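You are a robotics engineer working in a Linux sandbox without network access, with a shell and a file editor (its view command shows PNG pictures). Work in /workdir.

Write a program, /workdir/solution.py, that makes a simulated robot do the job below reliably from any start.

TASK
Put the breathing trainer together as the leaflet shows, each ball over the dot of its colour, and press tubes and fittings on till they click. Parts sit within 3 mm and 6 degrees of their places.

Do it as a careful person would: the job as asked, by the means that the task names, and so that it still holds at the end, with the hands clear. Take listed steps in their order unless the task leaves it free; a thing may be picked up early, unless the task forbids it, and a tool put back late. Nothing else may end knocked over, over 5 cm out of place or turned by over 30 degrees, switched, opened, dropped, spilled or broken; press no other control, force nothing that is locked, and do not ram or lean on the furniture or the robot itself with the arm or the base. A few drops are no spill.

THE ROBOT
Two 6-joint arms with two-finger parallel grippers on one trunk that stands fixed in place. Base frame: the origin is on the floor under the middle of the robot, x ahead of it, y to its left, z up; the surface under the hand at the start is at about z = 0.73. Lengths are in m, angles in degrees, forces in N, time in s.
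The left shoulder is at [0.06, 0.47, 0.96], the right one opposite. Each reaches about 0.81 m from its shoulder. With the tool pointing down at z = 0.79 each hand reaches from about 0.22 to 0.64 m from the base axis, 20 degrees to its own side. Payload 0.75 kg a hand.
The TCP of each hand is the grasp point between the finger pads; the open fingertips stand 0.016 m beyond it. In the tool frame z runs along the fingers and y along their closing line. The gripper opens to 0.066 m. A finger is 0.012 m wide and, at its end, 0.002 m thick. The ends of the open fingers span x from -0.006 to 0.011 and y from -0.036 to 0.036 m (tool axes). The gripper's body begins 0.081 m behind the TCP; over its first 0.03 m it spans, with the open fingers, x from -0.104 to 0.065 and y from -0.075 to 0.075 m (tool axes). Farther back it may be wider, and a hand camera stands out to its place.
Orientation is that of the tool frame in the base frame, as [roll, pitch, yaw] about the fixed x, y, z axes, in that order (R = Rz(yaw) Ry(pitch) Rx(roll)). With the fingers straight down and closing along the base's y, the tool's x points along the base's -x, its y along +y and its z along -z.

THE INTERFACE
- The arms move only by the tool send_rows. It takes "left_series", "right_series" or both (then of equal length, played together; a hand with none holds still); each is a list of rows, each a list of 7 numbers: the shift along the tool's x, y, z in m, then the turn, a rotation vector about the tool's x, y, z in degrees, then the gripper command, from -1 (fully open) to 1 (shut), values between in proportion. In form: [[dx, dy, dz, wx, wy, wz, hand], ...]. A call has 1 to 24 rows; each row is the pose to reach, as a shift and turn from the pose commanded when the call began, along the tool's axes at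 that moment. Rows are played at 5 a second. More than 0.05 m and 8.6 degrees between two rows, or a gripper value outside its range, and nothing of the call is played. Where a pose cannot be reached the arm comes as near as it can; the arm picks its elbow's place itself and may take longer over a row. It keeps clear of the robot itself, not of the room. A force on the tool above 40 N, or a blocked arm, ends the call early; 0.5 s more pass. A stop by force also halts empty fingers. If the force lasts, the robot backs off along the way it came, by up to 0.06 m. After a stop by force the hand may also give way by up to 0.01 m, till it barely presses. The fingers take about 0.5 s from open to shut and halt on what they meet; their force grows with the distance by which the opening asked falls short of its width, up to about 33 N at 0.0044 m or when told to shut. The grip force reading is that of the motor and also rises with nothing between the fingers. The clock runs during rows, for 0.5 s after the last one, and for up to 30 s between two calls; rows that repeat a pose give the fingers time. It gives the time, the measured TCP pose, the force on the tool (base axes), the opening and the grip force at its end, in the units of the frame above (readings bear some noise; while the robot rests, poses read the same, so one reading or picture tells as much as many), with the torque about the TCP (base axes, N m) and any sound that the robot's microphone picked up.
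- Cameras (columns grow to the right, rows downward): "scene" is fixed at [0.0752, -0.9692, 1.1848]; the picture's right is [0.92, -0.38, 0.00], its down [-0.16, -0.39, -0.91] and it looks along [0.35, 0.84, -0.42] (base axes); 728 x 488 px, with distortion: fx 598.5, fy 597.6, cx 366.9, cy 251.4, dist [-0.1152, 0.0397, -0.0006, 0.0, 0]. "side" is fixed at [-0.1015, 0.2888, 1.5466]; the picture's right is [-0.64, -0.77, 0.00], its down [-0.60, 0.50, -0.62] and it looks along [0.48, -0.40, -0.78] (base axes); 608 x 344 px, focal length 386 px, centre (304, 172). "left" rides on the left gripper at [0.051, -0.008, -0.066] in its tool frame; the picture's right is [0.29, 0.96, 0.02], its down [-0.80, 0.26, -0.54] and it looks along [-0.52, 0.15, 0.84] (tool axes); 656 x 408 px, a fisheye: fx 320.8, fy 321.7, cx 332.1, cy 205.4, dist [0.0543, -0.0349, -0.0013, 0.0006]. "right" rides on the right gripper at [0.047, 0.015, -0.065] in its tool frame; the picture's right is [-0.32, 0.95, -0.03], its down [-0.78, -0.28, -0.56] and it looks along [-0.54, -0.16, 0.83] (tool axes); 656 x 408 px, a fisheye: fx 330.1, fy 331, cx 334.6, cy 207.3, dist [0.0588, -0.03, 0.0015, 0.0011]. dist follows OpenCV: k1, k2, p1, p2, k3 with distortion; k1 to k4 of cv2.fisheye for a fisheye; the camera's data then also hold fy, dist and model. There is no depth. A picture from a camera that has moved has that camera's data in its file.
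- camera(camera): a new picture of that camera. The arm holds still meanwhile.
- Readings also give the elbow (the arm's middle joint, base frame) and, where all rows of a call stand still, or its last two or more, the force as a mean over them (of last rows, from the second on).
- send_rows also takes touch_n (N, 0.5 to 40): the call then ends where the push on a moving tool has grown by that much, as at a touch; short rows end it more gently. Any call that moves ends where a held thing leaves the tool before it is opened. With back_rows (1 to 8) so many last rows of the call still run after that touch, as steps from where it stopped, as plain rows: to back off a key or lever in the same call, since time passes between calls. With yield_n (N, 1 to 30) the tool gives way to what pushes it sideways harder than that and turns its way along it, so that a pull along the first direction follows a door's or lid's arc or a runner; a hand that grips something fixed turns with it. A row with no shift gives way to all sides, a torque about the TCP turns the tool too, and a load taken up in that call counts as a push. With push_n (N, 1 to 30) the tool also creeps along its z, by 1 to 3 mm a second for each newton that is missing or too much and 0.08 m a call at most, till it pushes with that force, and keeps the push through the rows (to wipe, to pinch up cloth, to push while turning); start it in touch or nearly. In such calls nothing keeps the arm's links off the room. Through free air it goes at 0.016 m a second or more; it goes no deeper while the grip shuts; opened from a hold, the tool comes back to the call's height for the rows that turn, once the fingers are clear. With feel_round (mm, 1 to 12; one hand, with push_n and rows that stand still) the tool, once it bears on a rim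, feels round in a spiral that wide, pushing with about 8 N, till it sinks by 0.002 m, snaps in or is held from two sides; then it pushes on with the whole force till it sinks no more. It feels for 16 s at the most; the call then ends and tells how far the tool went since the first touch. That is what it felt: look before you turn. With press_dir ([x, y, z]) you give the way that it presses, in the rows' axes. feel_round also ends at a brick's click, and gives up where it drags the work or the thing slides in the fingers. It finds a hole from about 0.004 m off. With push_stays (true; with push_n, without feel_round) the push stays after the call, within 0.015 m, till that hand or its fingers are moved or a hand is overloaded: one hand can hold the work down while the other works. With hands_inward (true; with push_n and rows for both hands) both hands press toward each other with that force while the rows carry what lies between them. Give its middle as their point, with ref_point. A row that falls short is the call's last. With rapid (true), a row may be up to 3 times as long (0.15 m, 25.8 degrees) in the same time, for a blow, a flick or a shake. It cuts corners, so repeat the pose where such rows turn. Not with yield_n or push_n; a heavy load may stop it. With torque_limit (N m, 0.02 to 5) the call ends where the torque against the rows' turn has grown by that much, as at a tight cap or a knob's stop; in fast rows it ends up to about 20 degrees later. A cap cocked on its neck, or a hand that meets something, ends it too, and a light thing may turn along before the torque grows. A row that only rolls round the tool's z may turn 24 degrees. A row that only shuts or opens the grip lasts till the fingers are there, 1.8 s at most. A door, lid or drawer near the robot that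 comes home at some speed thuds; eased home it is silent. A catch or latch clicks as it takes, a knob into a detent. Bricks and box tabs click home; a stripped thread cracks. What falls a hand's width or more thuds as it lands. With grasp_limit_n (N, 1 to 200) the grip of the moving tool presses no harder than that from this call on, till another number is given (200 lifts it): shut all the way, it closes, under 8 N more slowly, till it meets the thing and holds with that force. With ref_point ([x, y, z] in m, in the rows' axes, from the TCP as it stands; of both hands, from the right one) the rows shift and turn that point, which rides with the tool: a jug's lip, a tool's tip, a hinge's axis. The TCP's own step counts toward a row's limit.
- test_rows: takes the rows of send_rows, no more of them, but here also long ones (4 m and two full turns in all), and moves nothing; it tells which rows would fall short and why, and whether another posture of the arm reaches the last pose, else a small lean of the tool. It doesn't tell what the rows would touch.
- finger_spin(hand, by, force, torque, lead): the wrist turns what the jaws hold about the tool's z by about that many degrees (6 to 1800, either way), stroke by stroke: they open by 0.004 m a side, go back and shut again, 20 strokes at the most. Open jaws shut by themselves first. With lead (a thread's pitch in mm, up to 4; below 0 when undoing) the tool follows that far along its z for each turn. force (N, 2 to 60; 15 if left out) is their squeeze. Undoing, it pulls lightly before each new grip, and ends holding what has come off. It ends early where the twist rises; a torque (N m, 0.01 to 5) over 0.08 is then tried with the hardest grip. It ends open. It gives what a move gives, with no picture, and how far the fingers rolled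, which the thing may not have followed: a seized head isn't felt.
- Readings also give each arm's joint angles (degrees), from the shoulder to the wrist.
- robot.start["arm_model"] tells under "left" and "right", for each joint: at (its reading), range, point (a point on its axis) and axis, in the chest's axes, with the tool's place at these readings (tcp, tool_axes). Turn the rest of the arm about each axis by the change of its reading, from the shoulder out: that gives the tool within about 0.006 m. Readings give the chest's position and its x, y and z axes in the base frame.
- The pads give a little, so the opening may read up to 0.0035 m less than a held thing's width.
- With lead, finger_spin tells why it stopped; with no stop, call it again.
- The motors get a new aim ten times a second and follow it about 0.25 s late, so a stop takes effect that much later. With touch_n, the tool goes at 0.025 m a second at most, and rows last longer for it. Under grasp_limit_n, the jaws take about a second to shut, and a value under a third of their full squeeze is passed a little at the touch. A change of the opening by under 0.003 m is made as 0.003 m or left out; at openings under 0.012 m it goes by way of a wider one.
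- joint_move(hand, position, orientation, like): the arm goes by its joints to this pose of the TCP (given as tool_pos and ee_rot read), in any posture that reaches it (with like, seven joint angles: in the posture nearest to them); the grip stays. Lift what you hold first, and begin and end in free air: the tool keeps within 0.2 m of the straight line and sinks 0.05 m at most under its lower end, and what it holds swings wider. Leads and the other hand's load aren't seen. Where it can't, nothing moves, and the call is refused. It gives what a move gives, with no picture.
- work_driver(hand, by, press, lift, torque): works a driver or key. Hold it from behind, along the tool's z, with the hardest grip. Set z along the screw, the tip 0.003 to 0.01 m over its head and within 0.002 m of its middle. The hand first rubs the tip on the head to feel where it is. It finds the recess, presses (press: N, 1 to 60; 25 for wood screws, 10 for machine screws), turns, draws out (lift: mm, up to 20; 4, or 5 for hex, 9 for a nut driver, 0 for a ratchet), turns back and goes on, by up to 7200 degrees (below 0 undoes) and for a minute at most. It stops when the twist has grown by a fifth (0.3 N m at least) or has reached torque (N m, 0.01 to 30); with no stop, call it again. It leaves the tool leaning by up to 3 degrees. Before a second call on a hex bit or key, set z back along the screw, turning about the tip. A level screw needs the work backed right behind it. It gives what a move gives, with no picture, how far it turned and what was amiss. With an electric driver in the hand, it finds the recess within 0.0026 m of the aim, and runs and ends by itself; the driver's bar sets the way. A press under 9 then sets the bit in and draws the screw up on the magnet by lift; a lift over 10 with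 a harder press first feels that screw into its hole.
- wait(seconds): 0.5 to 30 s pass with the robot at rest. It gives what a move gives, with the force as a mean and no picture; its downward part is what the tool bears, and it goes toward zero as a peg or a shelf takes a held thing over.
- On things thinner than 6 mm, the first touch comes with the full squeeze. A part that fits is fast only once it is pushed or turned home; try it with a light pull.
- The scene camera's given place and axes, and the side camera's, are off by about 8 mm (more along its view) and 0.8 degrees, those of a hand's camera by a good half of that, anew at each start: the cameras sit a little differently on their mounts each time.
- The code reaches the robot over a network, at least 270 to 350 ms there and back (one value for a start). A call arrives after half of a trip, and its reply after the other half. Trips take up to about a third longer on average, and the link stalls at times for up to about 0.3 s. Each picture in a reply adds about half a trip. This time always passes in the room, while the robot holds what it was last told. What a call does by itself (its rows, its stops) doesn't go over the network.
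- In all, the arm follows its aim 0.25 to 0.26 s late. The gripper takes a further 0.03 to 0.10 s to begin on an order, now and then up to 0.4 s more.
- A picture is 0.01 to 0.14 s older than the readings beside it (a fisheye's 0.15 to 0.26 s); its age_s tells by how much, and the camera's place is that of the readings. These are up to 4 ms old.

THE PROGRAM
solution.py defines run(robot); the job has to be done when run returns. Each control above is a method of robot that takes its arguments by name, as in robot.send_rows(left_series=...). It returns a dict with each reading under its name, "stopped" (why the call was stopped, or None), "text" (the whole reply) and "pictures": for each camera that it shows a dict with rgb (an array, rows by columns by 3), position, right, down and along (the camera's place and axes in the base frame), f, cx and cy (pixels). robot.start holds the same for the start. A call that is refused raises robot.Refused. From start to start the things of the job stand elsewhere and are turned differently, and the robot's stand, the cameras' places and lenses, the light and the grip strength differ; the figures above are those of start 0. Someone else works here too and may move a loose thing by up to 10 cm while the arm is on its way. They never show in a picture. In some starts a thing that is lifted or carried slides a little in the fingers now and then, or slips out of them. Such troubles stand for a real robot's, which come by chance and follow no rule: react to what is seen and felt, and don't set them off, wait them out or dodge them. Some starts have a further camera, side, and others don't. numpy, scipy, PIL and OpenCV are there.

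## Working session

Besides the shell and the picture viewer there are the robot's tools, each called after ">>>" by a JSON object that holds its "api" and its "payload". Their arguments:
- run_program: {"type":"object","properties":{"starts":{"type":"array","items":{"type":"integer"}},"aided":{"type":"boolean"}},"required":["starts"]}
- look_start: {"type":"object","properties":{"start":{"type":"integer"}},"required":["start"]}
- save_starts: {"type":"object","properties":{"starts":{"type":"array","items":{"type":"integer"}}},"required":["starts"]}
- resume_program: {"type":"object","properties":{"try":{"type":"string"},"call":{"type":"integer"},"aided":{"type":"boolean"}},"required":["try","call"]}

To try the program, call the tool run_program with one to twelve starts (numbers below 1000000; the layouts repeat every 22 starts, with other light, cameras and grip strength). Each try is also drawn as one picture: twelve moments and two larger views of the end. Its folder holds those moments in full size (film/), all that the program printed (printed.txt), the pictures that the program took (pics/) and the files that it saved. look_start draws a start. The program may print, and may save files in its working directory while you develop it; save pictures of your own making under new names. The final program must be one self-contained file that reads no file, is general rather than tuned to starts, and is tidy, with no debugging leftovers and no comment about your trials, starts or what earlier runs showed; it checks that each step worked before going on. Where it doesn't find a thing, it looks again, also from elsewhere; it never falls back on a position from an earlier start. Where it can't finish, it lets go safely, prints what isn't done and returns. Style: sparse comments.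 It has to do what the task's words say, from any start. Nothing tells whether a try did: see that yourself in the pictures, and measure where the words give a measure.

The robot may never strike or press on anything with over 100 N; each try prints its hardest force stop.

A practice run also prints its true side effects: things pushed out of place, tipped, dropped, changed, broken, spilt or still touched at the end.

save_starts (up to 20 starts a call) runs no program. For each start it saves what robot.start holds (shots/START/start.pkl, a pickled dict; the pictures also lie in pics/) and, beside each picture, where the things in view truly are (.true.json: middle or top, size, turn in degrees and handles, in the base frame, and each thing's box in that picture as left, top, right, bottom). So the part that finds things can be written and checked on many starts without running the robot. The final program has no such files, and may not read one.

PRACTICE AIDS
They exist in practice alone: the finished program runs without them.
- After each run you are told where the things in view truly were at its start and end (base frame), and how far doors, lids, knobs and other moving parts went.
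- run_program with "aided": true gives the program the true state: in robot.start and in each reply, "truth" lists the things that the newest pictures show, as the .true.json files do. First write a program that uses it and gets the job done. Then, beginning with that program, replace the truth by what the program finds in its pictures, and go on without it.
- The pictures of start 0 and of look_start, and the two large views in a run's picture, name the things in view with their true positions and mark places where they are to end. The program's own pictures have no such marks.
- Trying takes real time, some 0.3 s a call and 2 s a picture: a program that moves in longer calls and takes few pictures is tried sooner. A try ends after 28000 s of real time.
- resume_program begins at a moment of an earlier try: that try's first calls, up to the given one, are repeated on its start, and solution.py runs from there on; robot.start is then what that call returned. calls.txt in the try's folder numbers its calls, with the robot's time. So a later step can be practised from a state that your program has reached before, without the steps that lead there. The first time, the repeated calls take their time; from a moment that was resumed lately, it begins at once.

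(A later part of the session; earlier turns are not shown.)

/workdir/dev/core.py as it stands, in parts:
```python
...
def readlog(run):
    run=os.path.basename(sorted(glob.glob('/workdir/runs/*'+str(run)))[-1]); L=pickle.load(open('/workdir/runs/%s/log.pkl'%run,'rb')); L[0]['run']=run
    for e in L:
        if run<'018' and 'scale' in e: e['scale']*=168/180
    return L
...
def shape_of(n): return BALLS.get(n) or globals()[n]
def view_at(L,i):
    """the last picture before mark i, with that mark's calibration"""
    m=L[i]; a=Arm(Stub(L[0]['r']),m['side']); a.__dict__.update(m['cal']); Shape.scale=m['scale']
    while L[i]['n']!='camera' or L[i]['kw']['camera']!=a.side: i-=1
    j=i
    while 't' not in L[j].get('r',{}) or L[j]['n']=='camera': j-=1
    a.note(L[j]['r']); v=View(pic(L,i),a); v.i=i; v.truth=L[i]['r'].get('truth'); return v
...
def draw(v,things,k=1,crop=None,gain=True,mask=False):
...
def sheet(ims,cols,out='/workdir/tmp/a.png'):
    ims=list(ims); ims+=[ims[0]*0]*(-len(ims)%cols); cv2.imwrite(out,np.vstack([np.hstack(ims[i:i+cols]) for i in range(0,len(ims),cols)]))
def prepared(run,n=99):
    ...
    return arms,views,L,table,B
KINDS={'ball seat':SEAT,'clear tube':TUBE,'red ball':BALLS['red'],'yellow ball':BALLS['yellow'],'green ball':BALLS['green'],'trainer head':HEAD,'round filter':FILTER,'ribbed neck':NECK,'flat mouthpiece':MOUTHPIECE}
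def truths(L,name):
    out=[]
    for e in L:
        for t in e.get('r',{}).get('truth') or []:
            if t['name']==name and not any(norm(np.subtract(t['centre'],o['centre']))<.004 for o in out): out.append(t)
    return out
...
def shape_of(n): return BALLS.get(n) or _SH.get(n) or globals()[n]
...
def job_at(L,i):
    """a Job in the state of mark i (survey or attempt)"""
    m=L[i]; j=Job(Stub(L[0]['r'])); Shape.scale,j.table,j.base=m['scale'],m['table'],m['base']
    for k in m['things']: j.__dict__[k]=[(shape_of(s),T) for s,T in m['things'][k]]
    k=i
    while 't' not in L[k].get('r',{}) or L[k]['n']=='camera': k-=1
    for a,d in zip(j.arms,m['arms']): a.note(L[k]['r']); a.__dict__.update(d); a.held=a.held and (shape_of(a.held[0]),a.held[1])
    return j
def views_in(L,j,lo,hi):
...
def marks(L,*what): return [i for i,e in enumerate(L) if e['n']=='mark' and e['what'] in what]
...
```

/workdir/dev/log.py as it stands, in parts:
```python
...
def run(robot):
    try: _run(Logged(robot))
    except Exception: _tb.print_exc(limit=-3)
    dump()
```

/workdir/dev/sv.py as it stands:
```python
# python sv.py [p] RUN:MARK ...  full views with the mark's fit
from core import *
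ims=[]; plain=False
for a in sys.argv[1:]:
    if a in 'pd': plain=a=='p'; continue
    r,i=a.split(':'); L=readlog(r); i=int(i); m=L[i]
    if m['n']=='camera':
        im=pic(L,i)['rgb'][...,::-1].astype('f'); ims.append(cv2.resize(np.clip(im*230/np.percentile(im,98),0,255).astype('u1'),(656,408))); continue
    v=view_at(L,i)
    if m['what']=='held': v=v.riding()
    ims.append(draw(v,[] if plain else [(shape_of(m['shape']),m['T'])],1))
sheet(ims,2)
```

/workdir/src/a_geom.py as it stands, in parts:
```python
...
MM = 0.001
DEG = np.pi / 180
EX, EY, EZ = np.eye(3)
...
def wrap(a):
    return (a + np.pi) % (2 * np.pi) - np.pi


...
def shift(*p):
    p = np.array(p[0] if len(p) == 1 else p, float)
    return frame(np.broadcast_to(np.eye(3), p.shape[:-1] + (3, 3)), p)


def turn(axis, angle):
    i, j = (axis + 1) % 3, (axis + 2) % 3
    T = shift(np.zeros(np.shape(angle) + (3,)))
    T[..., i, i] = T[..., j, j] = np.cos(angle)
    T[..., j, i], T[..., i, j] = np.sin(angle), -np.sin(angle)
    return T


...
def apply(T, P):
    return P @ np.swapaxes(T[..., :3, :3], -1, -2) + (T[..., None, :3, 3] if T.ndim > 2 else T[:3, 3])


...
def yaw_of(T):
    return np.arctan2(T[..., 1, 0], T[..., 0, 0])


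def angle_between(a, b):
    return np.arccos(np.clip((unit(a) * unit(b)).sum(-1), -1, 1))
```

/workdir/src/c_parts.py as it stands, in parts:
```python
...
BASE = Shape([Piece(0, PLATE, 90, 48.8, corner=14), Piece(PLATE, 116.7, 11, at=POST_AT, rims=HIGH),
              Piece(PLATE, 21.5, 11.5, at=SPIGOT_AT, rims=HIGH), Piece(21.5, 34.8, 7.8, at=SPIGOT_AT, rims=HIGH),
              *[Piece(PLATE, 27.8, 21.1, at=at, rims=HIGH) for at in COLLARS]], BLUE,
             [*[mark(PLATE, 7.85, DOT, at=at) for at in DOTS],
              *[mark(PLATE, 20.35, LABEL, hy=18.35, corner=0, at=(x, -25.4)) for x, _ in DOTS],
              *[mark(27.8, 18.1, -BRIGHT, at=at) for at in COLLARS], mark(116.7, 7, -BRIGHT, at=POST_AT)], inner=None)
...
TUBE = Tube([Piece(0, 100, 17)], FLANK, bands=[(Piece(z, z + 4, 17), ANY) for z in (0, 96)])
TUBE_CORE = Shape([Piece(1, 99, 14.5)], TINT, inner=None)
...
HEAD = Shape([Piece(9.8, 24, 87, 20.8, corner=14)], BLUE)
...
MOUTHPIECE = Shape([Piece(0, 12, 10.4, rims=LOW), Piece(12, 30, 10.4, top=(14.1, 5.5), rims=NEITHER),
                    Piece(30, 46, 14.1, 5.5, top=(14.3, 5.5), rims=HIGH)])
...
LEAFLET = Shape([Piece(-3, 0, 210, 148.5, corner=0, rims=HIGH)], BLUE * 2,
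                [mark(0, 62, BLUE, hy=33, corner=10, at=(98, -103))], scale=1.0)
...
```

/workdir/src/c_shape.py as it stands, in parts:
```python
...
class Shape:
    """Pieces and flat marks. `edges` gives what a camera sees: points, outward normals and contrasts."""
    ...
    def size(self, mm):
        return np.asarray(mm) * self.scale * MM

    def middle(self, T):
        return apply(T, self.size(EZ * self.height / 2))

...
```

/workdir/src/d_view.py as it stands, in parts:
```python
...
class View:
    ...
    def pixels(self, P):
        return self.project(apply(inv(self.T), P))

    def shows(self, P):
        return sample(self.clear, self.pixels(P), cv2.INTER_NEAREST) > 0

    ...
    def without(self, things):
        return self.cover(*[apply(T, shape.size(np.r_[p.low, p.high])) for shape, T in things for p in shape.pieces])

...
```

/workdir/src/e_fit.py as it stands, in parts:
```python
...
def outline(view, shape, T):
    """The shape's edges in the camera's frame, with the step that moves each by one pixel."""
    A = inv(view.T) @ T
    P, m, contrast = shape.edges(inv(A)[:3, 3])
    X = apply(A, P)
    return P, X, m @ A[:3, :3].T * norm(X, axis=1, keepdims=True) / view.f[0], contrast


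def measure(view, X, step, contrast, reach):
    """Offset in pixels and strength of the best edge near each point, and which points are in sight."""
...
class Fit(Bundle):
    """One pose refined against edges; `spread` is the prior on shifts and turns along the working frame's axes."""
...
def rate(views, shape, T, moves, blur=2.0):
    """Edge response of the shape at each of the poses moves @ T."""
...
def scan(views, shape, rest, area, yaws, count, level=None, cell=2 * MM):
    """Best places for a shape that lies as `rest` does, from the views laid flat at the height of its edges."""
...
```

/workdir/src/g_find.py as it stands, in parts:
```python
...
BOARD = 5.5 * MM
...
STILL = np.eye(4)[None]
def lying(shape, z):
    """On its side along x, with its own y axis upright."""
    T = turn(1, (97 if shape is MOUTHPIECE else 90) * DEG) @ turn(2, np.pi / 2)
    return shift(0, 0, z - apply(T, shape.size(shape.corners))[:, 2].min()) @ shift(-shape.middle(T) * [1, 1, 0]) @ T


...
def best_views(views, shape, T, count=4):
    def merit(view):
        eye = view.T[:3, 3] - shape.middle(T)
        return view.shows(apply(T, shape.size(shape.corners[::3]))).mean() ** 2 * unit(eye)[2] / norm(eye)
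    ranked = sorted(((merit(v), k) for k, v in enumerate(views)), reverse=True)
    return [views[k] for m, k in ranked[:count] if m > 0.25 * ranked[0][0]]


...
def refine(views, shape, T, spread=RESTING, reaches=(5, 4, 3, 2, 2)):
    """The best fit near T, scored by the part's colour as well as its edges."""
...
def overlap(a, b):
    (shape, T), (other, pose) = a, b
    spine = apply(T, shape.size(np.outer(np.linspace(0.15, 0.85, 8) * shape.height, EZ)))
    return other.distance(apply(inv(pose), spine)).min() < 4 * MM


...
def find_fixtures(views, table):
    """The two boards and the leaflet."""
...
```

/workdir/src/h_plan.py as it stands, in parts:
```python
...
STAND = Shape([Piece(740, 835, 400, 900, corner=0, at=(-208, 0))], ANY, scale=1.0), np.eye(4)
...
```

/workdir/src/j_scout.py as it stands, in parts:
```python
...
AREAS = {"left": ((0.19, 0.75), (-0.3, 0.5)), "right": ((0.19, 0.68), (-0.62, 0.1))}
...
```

```bash
cd /workdir/dev && cat >> core.py <<'E'
def surveys(): return sorted(os.path.basename(os.path.dirname(f)) for f in glob.glob('/workdir/runs/*/log.pkl') if '/009_' in f or os.path.basename(os.path.dirname(f))>'018')
def survey_of(run):
    """views, table, base, fixtures, log up to the survey's end"""
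    if run<'018':
        arms,views,L,table,B=prepared(run); return views,table,B,find_fixtures([v.without([(BASE,B)]) for v in views],table),L
    L=readlog(run); k=marks(L,'survey')
    if not k or k[0]<20: return None
    j=job_at(L,k[0]); return views_in(L,j,1,k[0]),j.table,j.base,j.fixtures,L[:k[0]]
E
cat > t16.py <<'E'
from core import *
from multiprocessing import Pool
cv2.setNumThreads(1)
class Both(Tube):
    def edges(self,eye): 
        a,b=TUBE.edges(eye),TUBE_CORE.edges(eye)
        return [np.concatenate(p) for p in zip(a,b)]
BOTH=Both(TUBE.pieces)
def one(run):
    views,table,B,X,L=survey_of(run); V=[v.without([(BASE,B),STAND]+[t for t in X if t[0] is LEAFLET]) for v in views if v.arm.side=='left']
    half=np.arange(0,180,6)*DEG; area=AREAS['left']; out=run[-3:]
    tr=[t for t in truths(L,'clear tube') if 45<t['tilt']<135]
    for nm,sh,z,cell in (('core',TUBE_CORE,.5,3),('edge',TUBE,.5,2),('both',BOTH,.5,2),('both0',BOTH,0,2)):
        G=scan(V,sh,lying(TUBE,table+z*BOARD),area,half,30,cell=cell*MM); out+=' |'
        for t in tr:
            r=[k for k,T in enumerate(G) if norm((TUBE.middle(T)-t['centre'])[:2])<.013 and abs(np.cos(np.arctan2(T[1,2],T[0,2])-t['yaw']*DEG)*np.sin(np.arctan2(T[1,2],T[0,2])-t['yaw']*DEG))<9]
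            if r:
                f=refine(best_views(V,TUBE,G[r[0]]),TUBE,G[r[0]]); out+=' %2d:%2d'%(r[0],100*f.score)
            else: out+='  --  '
    return out
for r in Pool(2).map(one,surveys()): print(r)
E
time OMP_NUM_THREADS=1 python t16.py
```

```text
110 |  1:70  2:70  0:83 |  2:69  1:71  0:84 |  1:69  2:71  0:83 |  1:69  2:70  0:83
111 |  5:65  2:69  1:56 |  9:64 12:68 19:57 |  3:65  2:68  4:57 |  5:65  2:69  4:58
112 |  0:72  1:62 11:70 |  1:72  2:62  0:71 |  0:72  1:62  2:71 |  0:72  2:62  1:70
113 |  3:56  0:86 |  9:56  0:86 |  2:56  0:86 |  2:56  0:85
114 |  1:70  0:68  4:59 |  4:70  0:69  --   |  1:70  0:69  8:68 |  1:70  0:67  8:68
115 |  1:79  2:66  0:82 |  1:80  5:66  0:82 |  1:79  2:65  0:82 |  2:80  3:65  0:81
116 |  0:87  2:58  1:92 |  0:87  4:58  1:92 |  0:87  4:58  1:92 |  0:87  3:58  1:92
117 |  0:68  1:66 |  4:67  0:66 |  1:68  0:66 |  1:69  0:66
118 |  0:68  1:56 |  1:68  0:56 |  1:68  0:56 |  0:68  1:56
119 |  0:70  1:71  2:67 |  3:65  6:71  0:67 |  1:65  2:71  0:67 |  1:69  2:71  0:67
120 |  3:71  0:67  2:70 |  2:71  0:67  9:69 |  2:71  1:67  5:69 |  1:71  2:68  4:69
220 |  1:77  2:73  0:98 |  0:76  2:72  1:98 |  1:78  2:72  0:98 |  1:77  3:72  0:98
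221 |  4:70  0:81  3:73 |  4:67  0:81  3:74 |  5:71  0:81  2:73 |  5:71  0:83  2:74
222 |  0:76  --    2:84 |  0:77  3:66  1:83 |  0:77  --    1:84 |  0:76  2:67  1:84
223 |  3:65  0:81 |  4:66  3:82 |  3:66  0:82 |  4:66  0:82
224 |  1:72  0:74  6:31 |  2:73  0:74  --   |  1:73  0:74 25:68 |  2:73  0:74 13:69
225 |  0:82  3:65  1:81 |  1:82  2:64  0:82 |  1:82  3:64  0:82 |  1:82  3:64  0:82
real	0m46.627s
user	1m28.585s
sys	0m1.934s
```

```bash
cd /workdir/dev && cat > t17.py <<'E'
from core import *
from multiprocessing import Pool
cv2.setNumThreads(1)
def parts(views,T):
    support, seen = np.zeros(3), np.array([5, 5, 15.0])
    for view in views:
        P, X, step, contrast = outline(view, TUBE, T)
        offset, strength, clear = measure(view, X, step, contrast, 2)
        kind = np.where(contrast.any(1), P[:, :2] @ P[0, :2] > 0, 2)
        support += np.bincount(kind, strength * np.exp(-0.5 * (offset / 0.8) ** 2), 3)
        seen += np.bincount(kind, clear, 3)
    return np.r_[support/seen,rate(views, TUBE_CORE, T, STILL, 3.5)[0]]
def one(run):
    L=readlog(run); out=[]; rng=np.random.default_rng(0)
    for i in marks(L,'sight'):
        m=L[i]; sh=shape_of(m['shape'])
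        if sh is not TUBE: continue
        v=view_at(L,i); SP=[5 * MM, 5 * MM, 1.5 * MM, 3 * DEG, 3 * DEG, 10 * DEG]
        f=Fit([v],sh,m['T0'],SP,(7,5,3,2,2)); g=Fit([v],sh,m['T'],SP,(2,2)); bad=[]
        for k in range(40):
            T=shift(sh.middle(m['T0'])+np.r_[rng.normal(size=2)*.05,0])@turn(2,rng.uniform(0,6))@shift(-sh.middle(m['T0']))@m['T0']
            if v.shows(apply(T,sh.size(sh.corners))).mean()>.7 and not overlap((sh,T),(sh,m['T0'])) and len(bad)<5:
                r=refine([v],sh,T,SP,(7,5,3,2,2)); bad.append((r.support/(r.seen+10),r.score))
        out.append('%s %d t%2d from T0 %.2f %s  logged %.2f %s d%.1f bad %s'%(run[-3:],i,angle_between(m['T0'][:3,2],EZ)/DEG,f.score,parts([v],f.T),g.score,parts([v],g.T),1000*norm(sh.middle(f.T)-sh.middle(g.T)),np.max(bad,0) if bad else ''))
    return '\n'.join(out)
for r in Pool(2).map(one,[r for r in surveys() if r>'018']): print(r)
E
time OMP_NUM_THREADS=1 python t17.py; for s in 220 221 222 223 224 225; do python rep.py $s sight,held | awk '$2=="sight"||$2=="held"{print $2,$4,$5}'; done | sort | awk '{k=$1" "$2; a[k]=a[k]" "$3} END{for(k in a)print k,a[k]}' | sed 's/ 0\./ /g' | sort
```

```text
220 263 t87 from T0 0.59 [0.62 0.65 0.43 0.39]  logged 0.59 [0.63 0.65 0.43 0.38] d0.0 bad [0.17 0.12]
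220 268 t86 from T0 0.53 [0.53 0.44 0.48 0.22]  logged 0.52 [0.57 0.44 0.49 0.23] d0.0 bad [0.13 0.03]
220 322 t90 from T0 0.59 [0.76 0.76 0.34 0.82]  logged 0.60 [0.74 0.75 0.35 0.82] d2.1 bad [0.13 0.  ]
220 327 t87 from T0 0.46 [0.56 0.65 0.33 0.61]  logged 0.55 [0.66 0.65 0.43 0.61] d2.0 bad [0.16 0.  ]
220 384 t89 from T0 0.52 [0.7  0.73 0.35 0.36]  logged 0.54 [0.7  0.73 0.36 0.36] d0.3 bad [0.14 0.13]
220 389 t90 from T0 0.45 [0.58 0.65 0.3  0.21]  logged 0.45 [0.57 0.62 0.32 0.2 ] d0.3 bad [0.13 0.12]
221 261 t89 from T0 0.46 [0.64 0.34 0.38 0.45]  logged 0.46 [0.67 0.34 0.38 0.46] d0.3 bad [0.2  0.24]
221 266 t89 from T0 0.47 [0.63 0.06 0.49 0.14]  logged 0.40 [0.29 0.25 0.42 0.23] d1.5 bad [0.21 0.2 ]
221 329 t90 from T0 0.52 [0.57 0.41 0.49 0.19]  logged 0.53 [0.57 0.42 0.49 0.2 ] d0.2 bad [0.23 0.14]
221 334 t89 from T0 0.46 [ 0.49  0.27  0.44 -0.11]  logged 0.31 [0.53 0.17 0.27 0.31] d9.8 bad [0.21 0.13]
222 264 t90 from T0 0.50 [0.46 0.54 0.44 0.42]  logged 0.50 [0.47 0.57 0.44 0.42] d0.1 bad [0.11 0.04]
222 269 t90 from T0 0.48 [0.36 0.53 0.46 0.17]  logged 0.49 [0.38 0.52 0.45 0.17] d0.1 bad [0.12 0.1 ]
222 346 t90 from T0 0.53 [0.48 0.63 0.46 0.24]  logged 0.54 [0.49 0.62 0.46 0.24] d0.1 bad [0.13 0.14]
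222 351 t89 from T0 0.44 [0.21 0.43 0.46 0.14]  logged 0.44 [0.21 0.44 0.46 0.14] d0.0 bad [0.15 0.06]
222 468 t90 from T0 0.49 [0.63 0.56 0.36 0.53]  logged 0.50 [0.6  0.49 0.38 0.52] d2.6 bad [ 0.21 -0.  ]
222 473 t91 from T0 0.40 [0.64 0.36 0.31 0.55]  logged 0.50 [0.62 0.38 0.43 0.46] d3.8 bad [0.1 0.1]
223 305 t 0 from T0 0.38 [ 0.    0.63  0.22 -0.3 ]  logged 0.42 [ 0.    0.    0.4  -0.19] d1.2 bad [0.19 0.17]
223 353 t 0 from T0 0.41 [ 0.    0.43  0.37 -0.32]  logged 0.47 [ 0.    0.47  0.36 -0.21] d3.6 bad [0.2  0.15]
223 432 t 0 from T0 0.35 [ 0.    0.36  0.29 -0.41]  logged 0.43 [ 0.    0.45  0.38 -0.37] d1.4 bad [0.26 0.19]
223 480 t 0 from T0 0.41 [ 0.    0.44  0.38 -0.33]  logged 0.44 [ 0.    0.54  0.25 -0.17] d1.6 bad [0.35 0.  ]
223 528 t 0 from T0 0.49 [ 0.    0.84  0.27 -0.37]  logged 0.49 [ 0.    0.87  0.28 -0.36] d0.8 bad [0.16 0.07]
224 259 t90 from T0 0.43 [0.55 0.34 0.37 0.49]  logged 0.47 [0.52 0.34 0.43 0.51] d0.9 bad [0.16 0.07]
224 264 t91 from T0 0.44 [0.44 0.24 0.46 0.22]  logged 0.45 [0.44 0.24 0.46 0.22] d0.1 bad [0.19 0.1 ]
224 319 t86 from T0 0.53 [0.34 0.54 0.51 0.3 ]  logged 0.53 [0.35 0.54 0.52 0.3 ] d0.3 bad [0.14 0.02]
224 324 t86 from T0 0.48 [0.21 0.36 0.54 0.3 ]  logged 0.49 [0.21 0.35 0.54 0.3 ] d0.0 bad [0.1  0.06]
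225 262 t86 from T0 0.44 [0.51 0.71 0.27 0.77]  logged 0.53 [0.52 0.72 0.37 0.6 ] d4.0 bad [0.06 0.06]
225 267 t87 from T0 0.44 [0.49 0.6  0.34 0.67]  logged 0.54 [0.45 0.57 0.51 0.51] d3.1 bad [ 0.12 -0.04]
225 385 t90 from T0 0.58 [0.36 0.74 0.55 0.41]  logged 0.58 [0.34 0.74 0.54 0.41] d0.0 bad [ 0.18 -0.02]
225 390 t89 from T0 0.58 [0.25 0.64 0.59 0.26]  logged 0.58 [0.23 0.64 0.59 0.26] d0.0 bad [0.13 0.06]
225 449 t90 from T0 0.47 [0.63 0.66 0.32 0.36]  logged 0.48 [0.63 0.68 0.32 0.36] d0.3 bad [0.21 0.06]
225 454 t90 from T0 0.38 [0.58 0.54 0.25 0.24]  logged 0.40 [0.51 0.5  0.3  0.23] d0.5 bad [0.16 0.16]
held BASE  62 63 65 65 67 68 69 69 70 71 76 76
held FILTER  40 41 42 42 45 47
held HEAD  64 72 73 74 75 75
held MOUTHPIECE  34 42 55 58 59 60 62 63 64
held NECK  42 45 48 49 57 57
held SEAT  11 27 28 41 42 42 42 43 43 43 44 44 45 45 45 46 47 47 47 47 48 48 49 50 50 50 50 50 50 51 51 51 51 51 51 52 52 52 52 52 53 53 53 53 53 54 54 54 55 59 60 61 62
held TUBE  20 20 21 23 33 35 36 36 37 37 38 38 39 40 40 41 41 42 43 43 43 43 44 44 44 44 44 44 44 45 45 45 46 47 48 48 48 48 49 49 49 53 53 53 54 54 56 60 62
held green  39 39 43 50 54 57
held red  32 39 40 40 44 44 45 46 48
held yellow  34 34 35 38 39 40 42 43 44
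sight BASE  70 74 75 75 75 76 78 79 79 80 81 83
sight FILTER  52 52 53 54
sight HEAD  67 69 76 80
sight MOUTHPIECE  68 69 72 72
sight NECK  58 61 67 71
sight SEAT  29 29 30 31 31 34 35 36 37 37 39 41 43 45 46 47 47 49 50 57 59 60 61 63 63 65 65 65 65 66 66 67 67 68 69 70 72
sight TUBE  -0.00 -0.00 -0.00 -0.00 -0.00 25 29 34 35 37 39 40 40 41 42 43 44 45 46 48 50 51 51 53 53 53 54 57 59 65 69
sight green  00 00 00 00 00 00 00 40 41 45 50
sight red  47 48 52 53 57 58
sight yellow  52 61 62 65 66 68
real	0m4.051s
user	0m6.323s
sys	0m0.272s
```

```bash
cd /workdir/dev && for s in 220 221 222 223 224 225; do echo == $s; python rep.py $s stuck,sunk,force,down,choose | grep -v attempt | awk '$2=="force"{f=f" "$3; if($NF>0)f=f"!"; next} {if(f)print "   F"f; f=""; print} END{if(f)print "   F"f}' | awk '$2=="choose"{printf "\n%s c%s",$1,$3; next} {$1=""; printf "%s |",$0}' | sed 's/\[ */[/g;s/ *\]/]/g' | cut -c1-330; echo; done
```

```text
== 220
 down [0.5 0.2 0.7] lean 0 | STOPPED stopped in row 3 (right hand): the force on the tool changed by as much as was asked; the |
98 c0.4 down [1.4 -0.1 0.3] lean 0 | sunk 0 SEAT [0.5 0.3 -1.1] lean 0 |
148 c0.7 down [0.8 -0.6 0.7] lean 19 | sunk 0 SEAT [0.5 1. -0.5] lean 19 |
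200 c1.9 down [-0.8 -0. 0.2] lean 39 | sunk 0 SEAT [1.3 -0.6 0.6] lean 39 |
257 c1.2 down [0.8 0.4 -0.2] lean 26 | sunk 0 TUBE [0. -0.8 -0.3] lean 60 | 9 16 22! |
316 c1.5 down [-0.5 -0.6 0.4] lean 29 | REFUSED it found no way there; nothing moved | sunk 0 TUBE [1.1 -0.6 0.9] lean 60 | 9 16 22 27! |
377 c2.2 down [2. -1.9 1.6] lean 21 | sunk 0 TUBE [1.3 0.5 1.6] lean 69 | 9 16 22 27! |
439 c0.2 down [0.7 -1.7 -1.] lean 9 |
483 c0.2 down [0.1 -0.4 -0.8] lean 9 |
525 c1.9
576 c1.9
625 c2.0
674 c1.9
723 c2.1
772 c1.8
821 c2.0

== 221
 down [-0.4 0.1 0.1] lean 0 |
99 c0.4 down [-0.2 -0.6 0.3] lean 10 | sunk 0 SEAT [0.9 -0.5 -0.4] lean 6 |
150 c0.4 down [0.3 1.2 0.2] lean 9 | sunk 0 SEAT [0.6 1.4 0.8] lean 10 |
204 c0.4 down [-0.2 0.6 -0.9] lean 10 | sunk 0 SEAT [-0.3 0.7 -2.] lean 10 |
255 c1.4 down [-0.4 0.4 -0.4] lean 50 | REFUSED it found no way there; nothing moved | REFUSED it found no way there; nothing moved | sunk 0 TUBE [0.1 0.1 0.1] lean 39 | 9 16 22 27! |
323 c2.1 9 16 22 27 31 35 9 16 22 27 9 16 9 9 16 22 27 9 16 22 27 31 |

== 222
 down [-0.1 -0.7 -0.4] lean 0 |
98 c0.6 down [0.5 1.2 -1.3] lean 5 | sunk 0 SEAT [-0.4 1.3 -0.6] lean 17 |
152 c0.5 down [-0.5 -0.1 0.4] lean 9 | sunk 0 SEAT [0.1 0.6 1.2] lean 10 |
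205 c0.5 down [0.4 -0.6 -0.6] lean 10 | sunk 0 SEAT [-0.9 0.2 0.1] lean 9 |
258 c1.3 down [-1.1 -0.4 -0.2] lean 39 | stuck 0 TUBE [0.7 -1.2 21.] lean 52 | sunk 1 TUBE [0.7 -0.9 1.8] lean 52 | 9 16 22! |
339 c1.7 down [-1.5 -0.9 -0.] lean 39 | stuck 0 TUBE [2. -1.8 21.5] lean 52 | stuck 1 TUBE [1.4 -1.6 21.9] lean 52 | stuck 2 TUBE [1.8 -1.8 22.1] lean 53 | sunk 3 TUBE [0.7 -1. 1.5] lean 53 | 9 16 22 27! |
461 c2.9 down [-0.4 0.4 -0.4] lean 50 | stuck 0 TUBE [1.8 0.6 11.2] lean 41 | sunk 1 TUBE [1.1 -0.5 1.4] lean 40 | 9 16 22! |
545 c0.5 down [0.2 0.2 0.3] lean 20 |
595 c0.5 down [0.9 -1.5 0.6] lean 19 |
637 c0.5 down [1.9 -1. 0.6] lean 20 |
678 c0.0 down [0. -0.2 -0.] lean 2 | sunk 0 HEAD [0.5 1. 1.6] lean 0 | 9 16 22 27! |
740 c0.2 down [0.2 -0.5 -0.] lean 9 | sunk 0 FILTER [-0.1 -0.1 1.5] lean 7 | 9 16 22! |
800 c1.1 down [0.3 0.4 0.1] lean 28 | sunk 0 NECK [0.2 0.3 0.7] lean 63 | 9 16 22! |
857 c1.5 down [-0.7 0.6 -1.3] lean 17 | stuck 0 MOUTHPIECE [0.7 0.8 3.8] lean 81 | sunk 1 MOUTHPIECE [2.3 -1.3 1.1] lean 84 | 9 16 22 27 31 35 9 16 22! |

== 223
 down [-0.4 -0.7 -0.6] lean 9 |
99 c1.0
149 c1.2 down [0.4 -0.9 0.1] lean 29 | STOPPED stopped in row 1 (left hand): the held thing left the tool; the commanded pose is now the |
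192 c0.8 down [-1.3 0.2 -0.5] lean 20 | sunk 0 SEAT [0.3 0.9 -1.1] lean 20 |
245 c0.8 down [0.3 -2.4 1.7] lean 20 | sunk 0 SEAT [-0.3 0.1 -1.5] lean 20 |
299 c0.6
349 c0.6 9 |
428 c0.6
476 c0.6
524 c0.6 9 |

== 224
 down [-0.2 -0.1 -0.9] lean 0 |
98 c0.4 down [-0.8 0.6 -0.2] lean 9 | sunk 0 SEAT [0.4 0.6 -0.4] lean 7 |
150 c0.3 down [-1.6 0.6 -0.8] lean 9 | sunk 0 SEAT [1. -0.8 0.5] lean 10 |
202 c0.3 down [-0.4 -0.3 -0.8] lean 9 | sunk 0 SEAT [-0.1 0.9 -1.4] lean 7 |
253 c1.2 down [-1. -0.8 0.1] lean 30 | REFUSED it found no way there; nothing moved | sunk 0 TUBE [0. -0.2 -0.7] lean 59 | 9 16 22! |
312 c3.1 down [9.3 0.7 11.9] lean 30 | stuck 0 TUBE [2.3 -0.1 22.5] lean 47 | stuck 1 TUBE [0.6 -0.6 21.1] lean 47 | stuck 2 TUBE [0.5 -1.9 20.6] lean 47 | stuck 3 TUBE [0.4 -1.9 21.1] lean 48 | stuck 4 TUBE [-0. -2. 20.9] lean 48 | STOPPED stopped in row 16 (left hand): the held thing left the tool; the commanded pose is now th

== 225
 down [0.3 -0.7 -0.7] lean 0 |
98 c0.5 down [1.4 -0.5 0.2] lean 5 | sunk 0 SEAT [1.2 -0.5 0.1] lean 18 |
149 c0.3 down [1. -0.5 0.5] lean 6 | sunk 0 SEAT [0.1 0.8 0.1] lean 11 |
205 c0.3 down [-1.6 1.8 -0.7] lean 9 | sunk 0 SEAT [-0.8 0.1 -1.2] lean 10 |
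256 c1.1 down [-0. -2.1 0.4] lean 25 | stuck 0 TUBE [2.8 -1.1 21.3] lean 60 | stuck 1 TUBE [1.5 -1. 20.8] lean 60 | stuck 2 TUBE [0.1 -1.6 20.6] lean 61 | sunk 3 TUBE [-0.1 -0.4 0.5] lean 60 | 9 16 22! |
379 c1.3 down [-0.8 0.3 -0.2] lean 19 | REFUSED it found no way there; nothing moved | REFUSED it found no way there; nothing moved | REFUSED it found no way there; nothing moved | REFUSED it found no way there; nothing moved | sunk 0 TUBE [-0.1 -0.1 -0.1] lean 70 | 9 16 22! |
443 c1.4 down [-0.4 -0.4 -0.1] lean 20 | sunk 0 TUBE [1. -0.3 0.9] lean 69 | 9 16 22! |
499 c0.5 down [0.8 -2. -0.6] lean 19 |
549 c0.4 down [-1.8 0.4 0.1] lean 9 |
597 c0.2 down [0.3 -0.3 0.4] lean 10 |
637 c0.1 down [-0.5 -0.2 -0.2] lean 0 | sunk 0 HEAD [-0.4 0.3 1.] lean 0 | 9 16 22 27! |
701 c0.1 down [-0.8 0.3 -0.5] lean 10 | sunk 0 FILTER [0.5 -0. 0.1] lean 9 | 9 16 22 27! |
760 c2.1 down [-0.4 -0.8 -0.9] lean 19 | sunk 0 NECK [-0.7 0.6 1.5] lean 70 | 9 16! |
823 c2.1 down [-1.4 0.6 0.4] lean 27 | stuck 0 MOUTHPIECE [-0.5 -0.6 4.6] lean 70 | sunk 1 MOUTHPIECE [3.2 -3.8 3.5] lean 69 | 9 16 22! |
```

```bash
cd /workdir/dev && cat > pk.py <<'E'
# believed vs true place of the held part relative to the base at each peck
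from core import *
np.set_printoptions(precision=1)
NM={v:k for k,v in KINDS.items()}
for run in sys.argv[2:]:
    L=readlog(run)
    for i in marks(L,'peck','stuck','sunk','let'):
        m=L[i]; sh=shape_of(m['shape']); Shape.scale=m['scale']
        if m['shape'] not in sys.argv[1].split(','): continue
        base=L[max(k for k in marks(L,'joint') if k<i)]['base']; k=i
        while 'r' not in L[k]: k-=1
        tr=L[k]['r']['truth']; b=[t for t in tr if t['name'].endswith('trainer base')]
        if not b: continue
        t=b[0]; B=shift(t['centre'])@turn(2,t['yaw']*DEG); B[2,3]-=t['size'][2]/2
        P=m['pose']@m['held']; c=[t for t in tr if t['name']==NM[sh]]
        if not c: continue
        t=min(c,key=lambda t:norm(sh.middle(P)-t['centre'])); H=base@m['home']
        true=(np.array(t['centre'])-sh.middle(B@m['home']))*1000; bel=(sh.middle(P)-sh.middle(H))*1000
        print(run,i,m['what'],m['k'],m['shape'],'foot',(P-H)[:3,3]*1000,'mid',bel,'true',true,'tilt',P[:2,2]/DEG,min(t['tilt'],180-t['tilt']),'F',m['force'],*(['yaw %.1f %.1f'%(wrap(2*(yaw_of(P)-yaw_of(H)))/2/DEG,wrap(2*(t['yaw']*DEG-yaw_of(B)))/2/DEG)] if sh in(HEAD,MOUTHPIECE) else []))
E
python pk.py TUBE,MOUTHPIECE 222 225 220
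```

```text
222 297 peck 0 TUBE foot [ 0.  -0.9 26.8] mid [ 0.  -0.6 26.8] true [-0.8 -1.4 28.5] tilt [0.1 0.4] 2 F [-3.   3.1  0.2]
222 304 stuck 0 TUBE foot [ 0.4 -1.6 21.2] mid [ 0.9 -1.2 21.2] true [ 0.2 -1.4 22.5] tilt [0.7 0.5] 1 F [-0.9  1.7  5.9]
222 320 peck 1 TUBE foot [-0.8  0.3 23.7] mid [-0.5  0.3 23.7] true [-0.8 -0.4 25.5] tilt [ 0.4 -0. ] 1 F [-3.4  3.8  1. ]
222 327 sunk 1 TUBE foot [-0.4 -1.   1.1] mid [ 0.4 -0.8  1.1] true [0.2 0.1 2.5] tilt [1.  0.2] 0 F [0.7 1.8 5.8]
222 335 let 0 TUBE foot [-0.6 -0.5  0.2] mid [ 0.1 -0.8  0.2] true [0.2 1.1 1.5] tilt [ 0.9 -0.3] 0 F [-3.1  3.   1.6]
222 379 peck 0 TUBE foot [-0.1 -0.5 25.4] mid [ 0.3 -0.2 25.4] true [-0.1 -1.2 26.5] tilt [0.5 0.3] 2 F [-4.   3.1  1. ]
222 386 stuck 0 TUBE foot [ 2.1 -2.  21.2] mid [ 2.4 -1.7 21.2] true [ 1.9 -2.2 22.5] tilt [0.4 0.4] 2 F [0.4 0.1 7.3]
222 404 peck 1 TUBE foot [ 0.5 -0.6 23.1] mid [ 0.5 -0.3 23.1] true [ 1.9 -1.2 24.5] tilt [0.1 0.4] 2 F [-3.3  1.6  0.3]
222 410 stuck 1 TUBE foot [-0.1 -2.4 21.1] mid [ 0.8 -1.7 21.1] true [ 1.9 -2.2 22.5] tilt [1.1 0.9] 1 F [ 2.2 -0.6  9.2]
222 423 peck 2 TUBE foot [ 3.2  0.6 22.4] mid [ 3.3  0.6 22.4] true [ 3.9  0.8 22.5] tilt [0.1 0.1] 2 F [-0.6  1.2  1.5]
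222 429 stuck 2 TUBE foot [ 3.5 -2.4 21.9] mid [ 4.3 -1.7 21.9] true [ 4.9 -2.2 22.5] tilt [1.  0.8] 1 F [-3.2  4.3  8.8]
222 440 peck 3 TUBE foot [-1.8  1.5 24.8] mid [-1.4  1.7 24.8] true [-0.1  1.8 26.5] tilt [0.5 0.3] 1 F [ 5.2 -3.8 -2.9]
222 447 sunk 3 TUBE foot [-0.9  0.8  1. ] mid [-0.4  1.   1. ] true [-0.6 -0.1  2.5] tilt [0.7 0.3] 1 F [-0.9  2.7  5.1]
222 457 let 0 TUBE foot [-1.2  1.  -0.4] mid [-0.2  0.8 -0.4] true [-0.6 -0.1  1.5] tilt [ 1.2 -0.2] 0 F [-2.8  1.6  2.2]
222 502 peck 0 TUBE foot [-0.2 -0.7 24.6] mid [ 0.2 -0.4 24.6] true [-2.3  1.2 26.5] tilt [0.4 0.3] 3 F [-4.1  3.8  0.5]
222 510 stuck 0 TUBE foot [ 1.6 -0.  10.2] mid [ 2.2  0.5 10.2] true [ 2.4 -1.3 11.5] tilt [0.7 0.6] 3 F [-4.9  7.9 12.2]
222 527 peck 1 TUBE foot [ 0.9  0.2 22.7] mid [ 1.3  0.1 22.7] true [-0.5  0.5 24.5] tilt [ 0.4 -0. ] 2 F [ 5.8 -4.2 -2.1]
222 533 sunk 1 TUBE foot [ 1.5 -0.8  0.8] mid [ 1.6 -0.5  0.8] true [ 0.4 -0.3  2.5] tilt [0.1 0.3] 2 F [-1.1  1.6  4.4]
222 541 let 0 TUBE foot [ 1.6 -0.2 -0.8] mid [ 1.4  0.2 -0.8] true [ 0.4 -0.3  1.5] tilt [-0.3  0.3] 1 F [-0.5  2.6  5.5]
222 908 peck 0 MOUTHPIECE foot [ 1.5  1.  11.4] mid [ 1.4  0.9 11.4] true [ 1.5 -0.1 15.1] tilt [ 0.  -0.1] 2 F [ 1.4 -0.6  2.4] yaw -0.1 -5.0
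222 915 stuck 0 MOUTHPIECE foot [0.5 1.8 2.9] mid [0.6 1.7 2.9] true [ 0.5 -0.1  6.1] tilt [ 0.4 -0.3] 1 F [-3.4 -3.1 11.3] yaw -0.0 -5.0
222 937 peck 1 MOUTHPIECE foot [-5.1 -6.7 13.6] mid [-5.1 -6.7 13.6] true [-2.4  5.5 11.1] tilt [0.  0.2] 3 F [-3.3 -2.5  2.4] yaw -0.3 -4.0
222 941 sunk 1 MOUTHPIECE foot [-2.8 -7.3  3. ] mid [-2.6 -7.3  3. ] true [-2.4  3.5  6.1] tilt [0.6 0.2] 13 F [-3.4 -4.3  8.5] yaw -0.8 -6.0
222 978 let 0 MOUTHPIECE foot [ 3.3 -6.6 -2.9] mid [ 3.4 -6.6 -2.9] true [-1.4  1.5  2.1] tilt [0.5 0. ] 5 F [-1.3 -0.4  2.2] yaw -0.6 -2.0
225 299 peck 0 TUBE foot [ 0.7  1.5 22.8] mid [ 0.9  1.4 22.8] true [ 1.   0.6 24.9] tilt [ 0.2 -0.2] 1 F [-4.7  3.4  1.2]
225 305 stuck 0 TUBE foot [ 1.6 -1.4 20.6] mid [ 2.5 -1.  20.6] true [ 3.  -2.4 22.9] tilt [1.1 0.4] 1 F [-3.7  4.6 10.6]
225 320 peck 1 TUBE foot [-0.6  0.6 25.4] mid [-0.5  0.7 25.4] true [-0.  -0.4 26.9] tilt [0.3 0. ] 2 F [-3.1  3.2 -0.1]
225 327 stuck 1 TUBE foot [ 0.7 -1.3 20.8] mid [ 1.3 -1.  20.8] true [ 2.  -2.4 22.9] tilt [0.9 0.3] 2 F [1.3 1.  5.9]
225 340 peck 2 TUBE foot [ 1.3 -0.7 24.3] mid [ 1.5 -0.5 24.3] true [ 2.  -1.4 25.9] tilt [0.2 0.1] 2 F [-2.6  3.7  1.4]
225 347 stuck 2 TUBE foot [ 1.5 -1.9 20.7] mid [ 2.2 -1.6 20.7] true [ 3.  -2.4 22.9] tilt [0.9 0.3] 2 F [-0.1  0.9  6.1]
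225 360 peck 3 TUBE foot [-0.2  2.5 23.9] mid [-0.   2.5 23.9] true [-0.   1.6 25.9] tilt [ 0.2 -0. ] 1 F [-0.9  2.4  1.4]
225 367 sunk 3 TUBE foot [-1.4  1.4  0.8] mid [-1.2  1.7  0.8] true [-0.   1.6  2.9] tilt [0.4 0.3] 2 F [-3.8  3.5  4.6]
225 375 let 0 TUBE foot [-1.6  1.5 -0.5] mid [-1.1  1.4 -0.5] true [-0.   0.6  0.9] tilt [ 0.6 -0.1] 1 F [-2.2  0.9  2.9]
225 426 peck 0 TUBE foot [ 0.3  0.9 23.3] mid [ 0.1  0.9 23.3] true [ 0.8  1.8 24.9] tilt [-0.2  0. ] 0 F [-1.   1.5  1.6]
225 431 sunk 0 TUBE foot [-0.2 -0.2  0.1] mid [-0.3  0.1  0.1] true [ 0.8 -0.2  1.9] tilt [-0.   0.4] 1 F [-3.3  3.6  3.3]
225 439 let 0 TUBE foot [-0.3 -0.  -1.1] mid [-0.4  0.2 -1.1] true [-0.2 -0.2  0.9] tilt [0.  0.3] 0 F [-1.6  0.7  3.3]
225 482 peck 0 TUBE foot [-0.5 -0.  23.9] mid [-0.2  0.2 23.9] true [-1.4  0.  25.9] tilt [0.3 0.2] 0 F [-2.7  2.2  1.1]
225 487 sunk 0 TUBE foot [ 0.9 -0.5  0.4] mid [ 1.4 -0.1  0.4] true [0.6 0.  1.9] tilt [0.5 0.5] 1 F [-4.1  3.4  4.8]
225 495 let 0 TUBE foot [ 0.7 -0.3 -0.9] mid [ 1.1 -0.  -0.9] true [0.6 0.  0.9] tilt [0.4 0.3] 0 F [-2.2  2.   2.6]
225 871 peck 0 MOUTHPIECE foot [-0.6 -1.  11.7] mid [-0.6 -1.  11.7] true [-0.6 -0.4 14.5] tilt [0.3 0.3] 0 F [-2.6 -1.8  0.7] yaw 0.7 -1.0
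225 878 stuck 0 MOUTHPIECE foot [-0.5 -1.4  3.7] mid [-0.3 -1.4  3.7] true [-0.5  0.3  6.5] tilt [0.9 0.3] 1 F [-4.7 -5.7  9.3] yaw 0.6 0.0
225 901 peck 1 MOUTHPIECE foot [  0.7 -10.1  14.4] mid [  0.8 -10.1  14.4] true [-0.6  3.6 10.5] tilt [0.6 0.3] 1 F [ 5.2  3.7 -4.8] yaw -0.4 -3.0
225 906 sunk 1 MOUTHPIECE foot [  4.3 -14.4   4.5] mid [  4.4 -14.5   4.5] true [-0.7  1.8  6.5] tilt [0.8 0.1] 1 F [-5.2 -6.2  9. ] yaw -0.9 -4.0
225 914 let 0 MOUTHPIECE foot [  4.  -15.5  -0.3] mid [  4.1 -15.3  -0.3] true [-0.7  0.8  1.5] tilt [0.6 0.8] 2 F [-1.7  0.2  0.2] yaw -0.9 -4.0
220 298 peck 0 TUBE foot [-0.5 -0.4 24.3] mid [-0.4 -0.5 24.3] true [ 0.1 -0.1 25.2] tilt [0.2 0.1] 0 F [-2.8  3.7  1.5]
220 304 sunk 0 TUBE foot [ 0.7 -0.2  1. ] mid [ 0.6 -0.3  1. ] true [ 1.1 -0.1  1.2] tilt [0. 0.] 0 F [-2.5  4.7  3.4]
220 312 let 0 TUBE foot [ 0.5 -0.5 -0.2] mid [ 0.6 -0.7 -0.2] true [ 1.1 -0.1  0.2] tilt [ 0.2 -0.1] 1 F [-3.5  4.7  3.6]
220 358 peck 0 TUBE foot [ 1.1  1.  22.5] mid [ 1.1  0.9 22.5] true [ 0.9  1.3 23.2] tilt [-0.1 -0. ] 0 F [-3.3  3.9  1.5]
220 363 sunk 0 TUBE foot [ 1.6 -0.4  1.3] mid [ 1.8 -0.2  1.3] true [0.5 0.5 1.2] tilt [0.2 0.5] 1 F [-2.2  3.9  2.5]
220 373 let 0 TUBE foot [ 1.4 -0.9  0.3] mid [ 1.7 -0.8  0.3] true [-0.5 -0.5  0.2] tilt [0.3 0.3] 0 F [-3.1  3.3  4. ]
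220 419 peck 0 TUBE foot [-1.4  1.1 18.9] mid [-1.   1.2 18.9] true [-1.1 -0.5 19.2] tilt [0.4 0.1] 0 F [-1.5  1.   1. ]
220 425 sunk 0 TUBE foot [0.7 0.  0.9] mid [1.2 0.4 0.9] true [-0.1 -0.5  1.2] tilt [0.6 0.5] 0 F [-3.7  5.2  3.4]
220 435 let 0 TUBE foot [ 0.6 -0.3 -0.2] mid [ 1.   0.1 -0.2] true [-0.1  0.5  0.2] tilt [0.6 0.5] 0 F [-5.3  3.4  3.3]
```

```bash
cd /workdir/dev && cat > sj.py <<'E'
# python sj.py ZOOM CROP p|d RUN:MARK...   the views of a joint mark
from core import *
k=float(sys.argv[1]); crop=int(sys.argv[2]); ims=[]
for a in sys.argv[4:]:
    r,i=a.split(':'); L=readlog(r); i=int(i); m=L[i]; j=job_at(L,max(q for q in marks(L,'attempt') if q<i)); sh=shape_of(m['shape'])
    for side,idx,T in m['cams']:
        v=views_in(L,j,idx-1,idx+1)[0]; v.T=T
        if sys.argv[3]=='p': ims.append(cv2.getRectSubPix(draw(v,[],k),(crop,crop),tuple(map(float,(v.pixels(sh.middle(m['T']))+.5)*k))))
        else: ims.append(draw(v,[(sh,m['T'])]+[(shape_of(s),m['base']@h) for s,h in m['fitted'][-1:]],k,crop))
sheet(ims,min(len(ims),1500//crop))
E
python rep.py 222 marks,truth 857 985 | grep -v " base " | cut -c1-200; python sj.py 2.5 360 d 222:903 222:933; for s in 220 221 222 223 224 225; do python - <<E
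from core import *
L=readlog('018_start$s'); m=L[marks(L,'survey')[0]]; t=L[0]['r']['truth'][0]; print(m['scale'],t['size'][0]/.18,m['table'],t['foot_top_z'])
E
done
```

```text
857 choose 1.5
866 sight r MOUTHPIECE 0.72 68.0 [-0.6 -0.   0.1] [-1.7 -0.9  0.6] MOUTHPIECE(295,-239,751) t98 y112
871 sight r MOUTHPIECE 0.72 68.0 [-0.  -0.3 -0.3] [0.5 0.3 0.1] MOUTHPIECE(295,-239,750) t97 y112
874 down [-0.7  0.6 -1.3] lean 17
876 shut 26.2
877   TRUTH send_rows mouthpiece(292,-242,819) t97 y-156
880 held r MOUTHPIECE 0.42 (np.float64(53.0), 0, np.float64(0.44)) [0.1 0.2 0.9] [ 2.8 -1.4 -0.9] 
881   TRUTH joint_move mouthpiece(299,-231,855) t94 y-156
882   TRUTH joint_move mouthpiece(314,-124,954) t7 y-153
883   TRUTH joint_move mouthpiece(312,-125,915) t2 y-153
886 held r MOUTHPIECE 0.58 (np.float64(53.0), 0, np.float64(0.34)) [-0.2 -0.   0.2] [ 1.  -0.3 -0.2] 
888 joint r MOUTHPIECE [-0.9  0.1 -0.1] [-0.1 -0.2 -0.2] 37/53
889   TRUTH send_rows mouthpiece(313,-126,886) t2 y-155
892 held r MOUTHPIECE 0.60 (np.float64(53.0), 0, np.float64(0.58)) [ 0.1  0.  -0.2] [-0.1  0.1 -0.1] 
904 joint r MOUTHPIECE [ 0.4 -1.2  1.6] [ 0.3 -0.  -2.8] 33/53 18/30 15/23
905   TRUTH send_rows mouthpiece(314,-126,879) t2 y-152
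908 peck 0 MOUTHPIECE [ 1.5  0.1 12.3] lean 81
909   TRUTH send_rows mouthpiece(314,-126,872) t2 y-152
910   TRUTH send_rows mouthpiece(314,-125,869) t2 y-152
915 stuck 0 MOUTHPIECE [0.7 0.8 3.8] lean 81
916   TRUTH send_rows base(345,-76,798) t5 y33 seat(313,-76,770) t5 y30 red(314,-75,790) t76 y120 seat(350,-52,767) t5 y8 yellow(351,-51,787) t74 y166 seat(387,-28,764) t5 y-51 green(387,-26,784) t74 
919 held r MOUTHPIECE 0.64 (np.float64(54.0), 0, np.float64(0.31)) [ 0.3 -0.1 -0.7] [-3.  -1.9  0.8] 
925   TRUTH joint_move mouthpiece(313,-125,882) t1 y-152
934 joint r MOUTHPIECE [ 4.5  6.3 -2.3] [-0.6 -0.3 -0.3] 40/54 6/23 14/34 14/34
935   TRUTH send_rows base(341,-81,796) t6 y36 seat(311,-83,766) t6 y33 red(310,-81,786) t78 y127 seat(347,-57,765) t6 y11 yellow(346,-55,785) t74 y169 seat(382,-31,764) t6 y-48 green(381,-29,784) t78
937 peck 1 MOUTHPIECE [-0.4 -0.7 11.7] lean 83
938   TRUTH send_rows base(342,-83,793) t4 y36 seat(312,-83,763) t4 y33 tube(311,-82,801) t176 y56 tube(346,-55,801) t4 y-168 head(329,-64,853) t4 y36 filter(312,-139,782) t4 y102 neck(311,-137,823) t
939   TRUTH send_rows base(345,-86,791) t0 y36 seat(313,-84,762) t0 y33 red(313,-84,782) t80 y128 seat(348,-58,762) t0 y11 yellow(348,-58,782) t74 y178 seat(385,-32,762) t0 y-48 green(385,-32,782) t75
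941 sunk 1 MOUTHPIECE [ 2.3 -1.3  1.1] lean 84
943 force 9 [ 0.4 -0.3  8.8] [-0.1  0.1  0. ] 0
945 force 16 [-1.2 -0.6 13.3] [-0.4 -0.2 -0.9] 0
947 force 22 [-0.2  1.2 17.2] [-0.5 -0.3 -1.3] 0
949 force 27 [-0.4  0.6 21.7] [-0.5 -0.2 -1.3] 0
951 force 31 [-0.7  1.6 25.8] [-0.8  0.  -1.5] 0
953 force 35 [ 0.7  1.3 28. ] [-0.8  0.  -1.5] 0
957 held r MOUTHPIECE 0.34 (np.float64(55.0), 0, np.float64(0.44)) [-0.1 -0.2 -1.2] [-4.2 -5.8  0.9] 
968 joint r MOUTHPIECE [-3.2  5.1  1.8] [-3.2 -1.5  0.7] 30/55 12/23 9/20
969   TRUTH send_rows mouthpiece(314,-140,867) t5 y-146
972 force 9 [-1.2 -1.2  9.4] [ 0. -0.  0.] 0
974 force 16 [-1.8 -0.5 14.3] [-0.1 -0.1 -0.1] 0
975   TRUTH send_rows mouthpiece(313,-140,864) t5 y-146
976 force 22 [-0.5  1.2 16.2] [-0.6 -0.3 -3.1] 1
978 let 0 MOUTHPIECE [-0.2 -0.6 -1.1] lean 93
0.9236888335038376 0.9333333333333335 0.7312545191705563 [0.73, 0.839]
0.9426716435500281 0.9500000000000001 0.7286738836627362 [0.729, 0.841]
0.9489048449117176 0.961111111111111 0.7384441560266345 [0.734, 0.848]
0.9245982098081685 0.9333333333333335 0.7313419087797794 [0.73, 0.84]
0.971674841018474 0.9777777777777777 0.7336516959089983 [0.735, 0.851]
0.9644968817287266 0.9722222222222222 0.7369119244050774 [0.739, 0.854]Traceback (most recent call last):
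  File "/workdir/dev/sj.py", line 6, in <module>
    for side,idx,T in m['cams']:
                      ~^^^^^^^^
KeyError: 'cams'
```

```bash
cd /workdir/dev && python rep.py 222 base 885 935; python sv.py 222:871 222:892 222:897 222:902  225:$(python rep.py 225 held 840 870 | tail -1 | cut -d' ' -f1) 225:$(python rep.py 225 base 840 870 | tail -1 | cut -d' ' -f1) 2>&1 | tail -3
```

```text
887 base r BASE 0.66 45.0 [ 1.4 -1.9  1.4] [-0.1  0.2 -0.9] 
893 base r BASE 0.55 21.0 [-0.  -0.3  0.4] [ 0.1 -0.1 -0.3] 
897 base l BASE 0.59 91.0 [0.2 2.4 1.2] [ 0.1 -0.2  0.3] 
903 base l BASE 0.76 66.0 [-0.3  2.3  0.3] [ 0.1 -0.1  0.1] 
920 base r BASE 0.44 31.0 [-7.9 -8.3  1.1] [ 0.1 -0.1  0.9] 
923 base l BASE 0.68 67.0 [ 0.1 -6.7  1.1] [ 0.1 -0.1  0.6] 
929 base l BASE 0.43 81.0 [ -5.2 -12.    1.5] [ 0.1 -0.1  1.2] 
933 base l BASE 0.46 81.0 [ -5.1 -12.1   1.5] [ 0.1 -0.1  1.2] 
```

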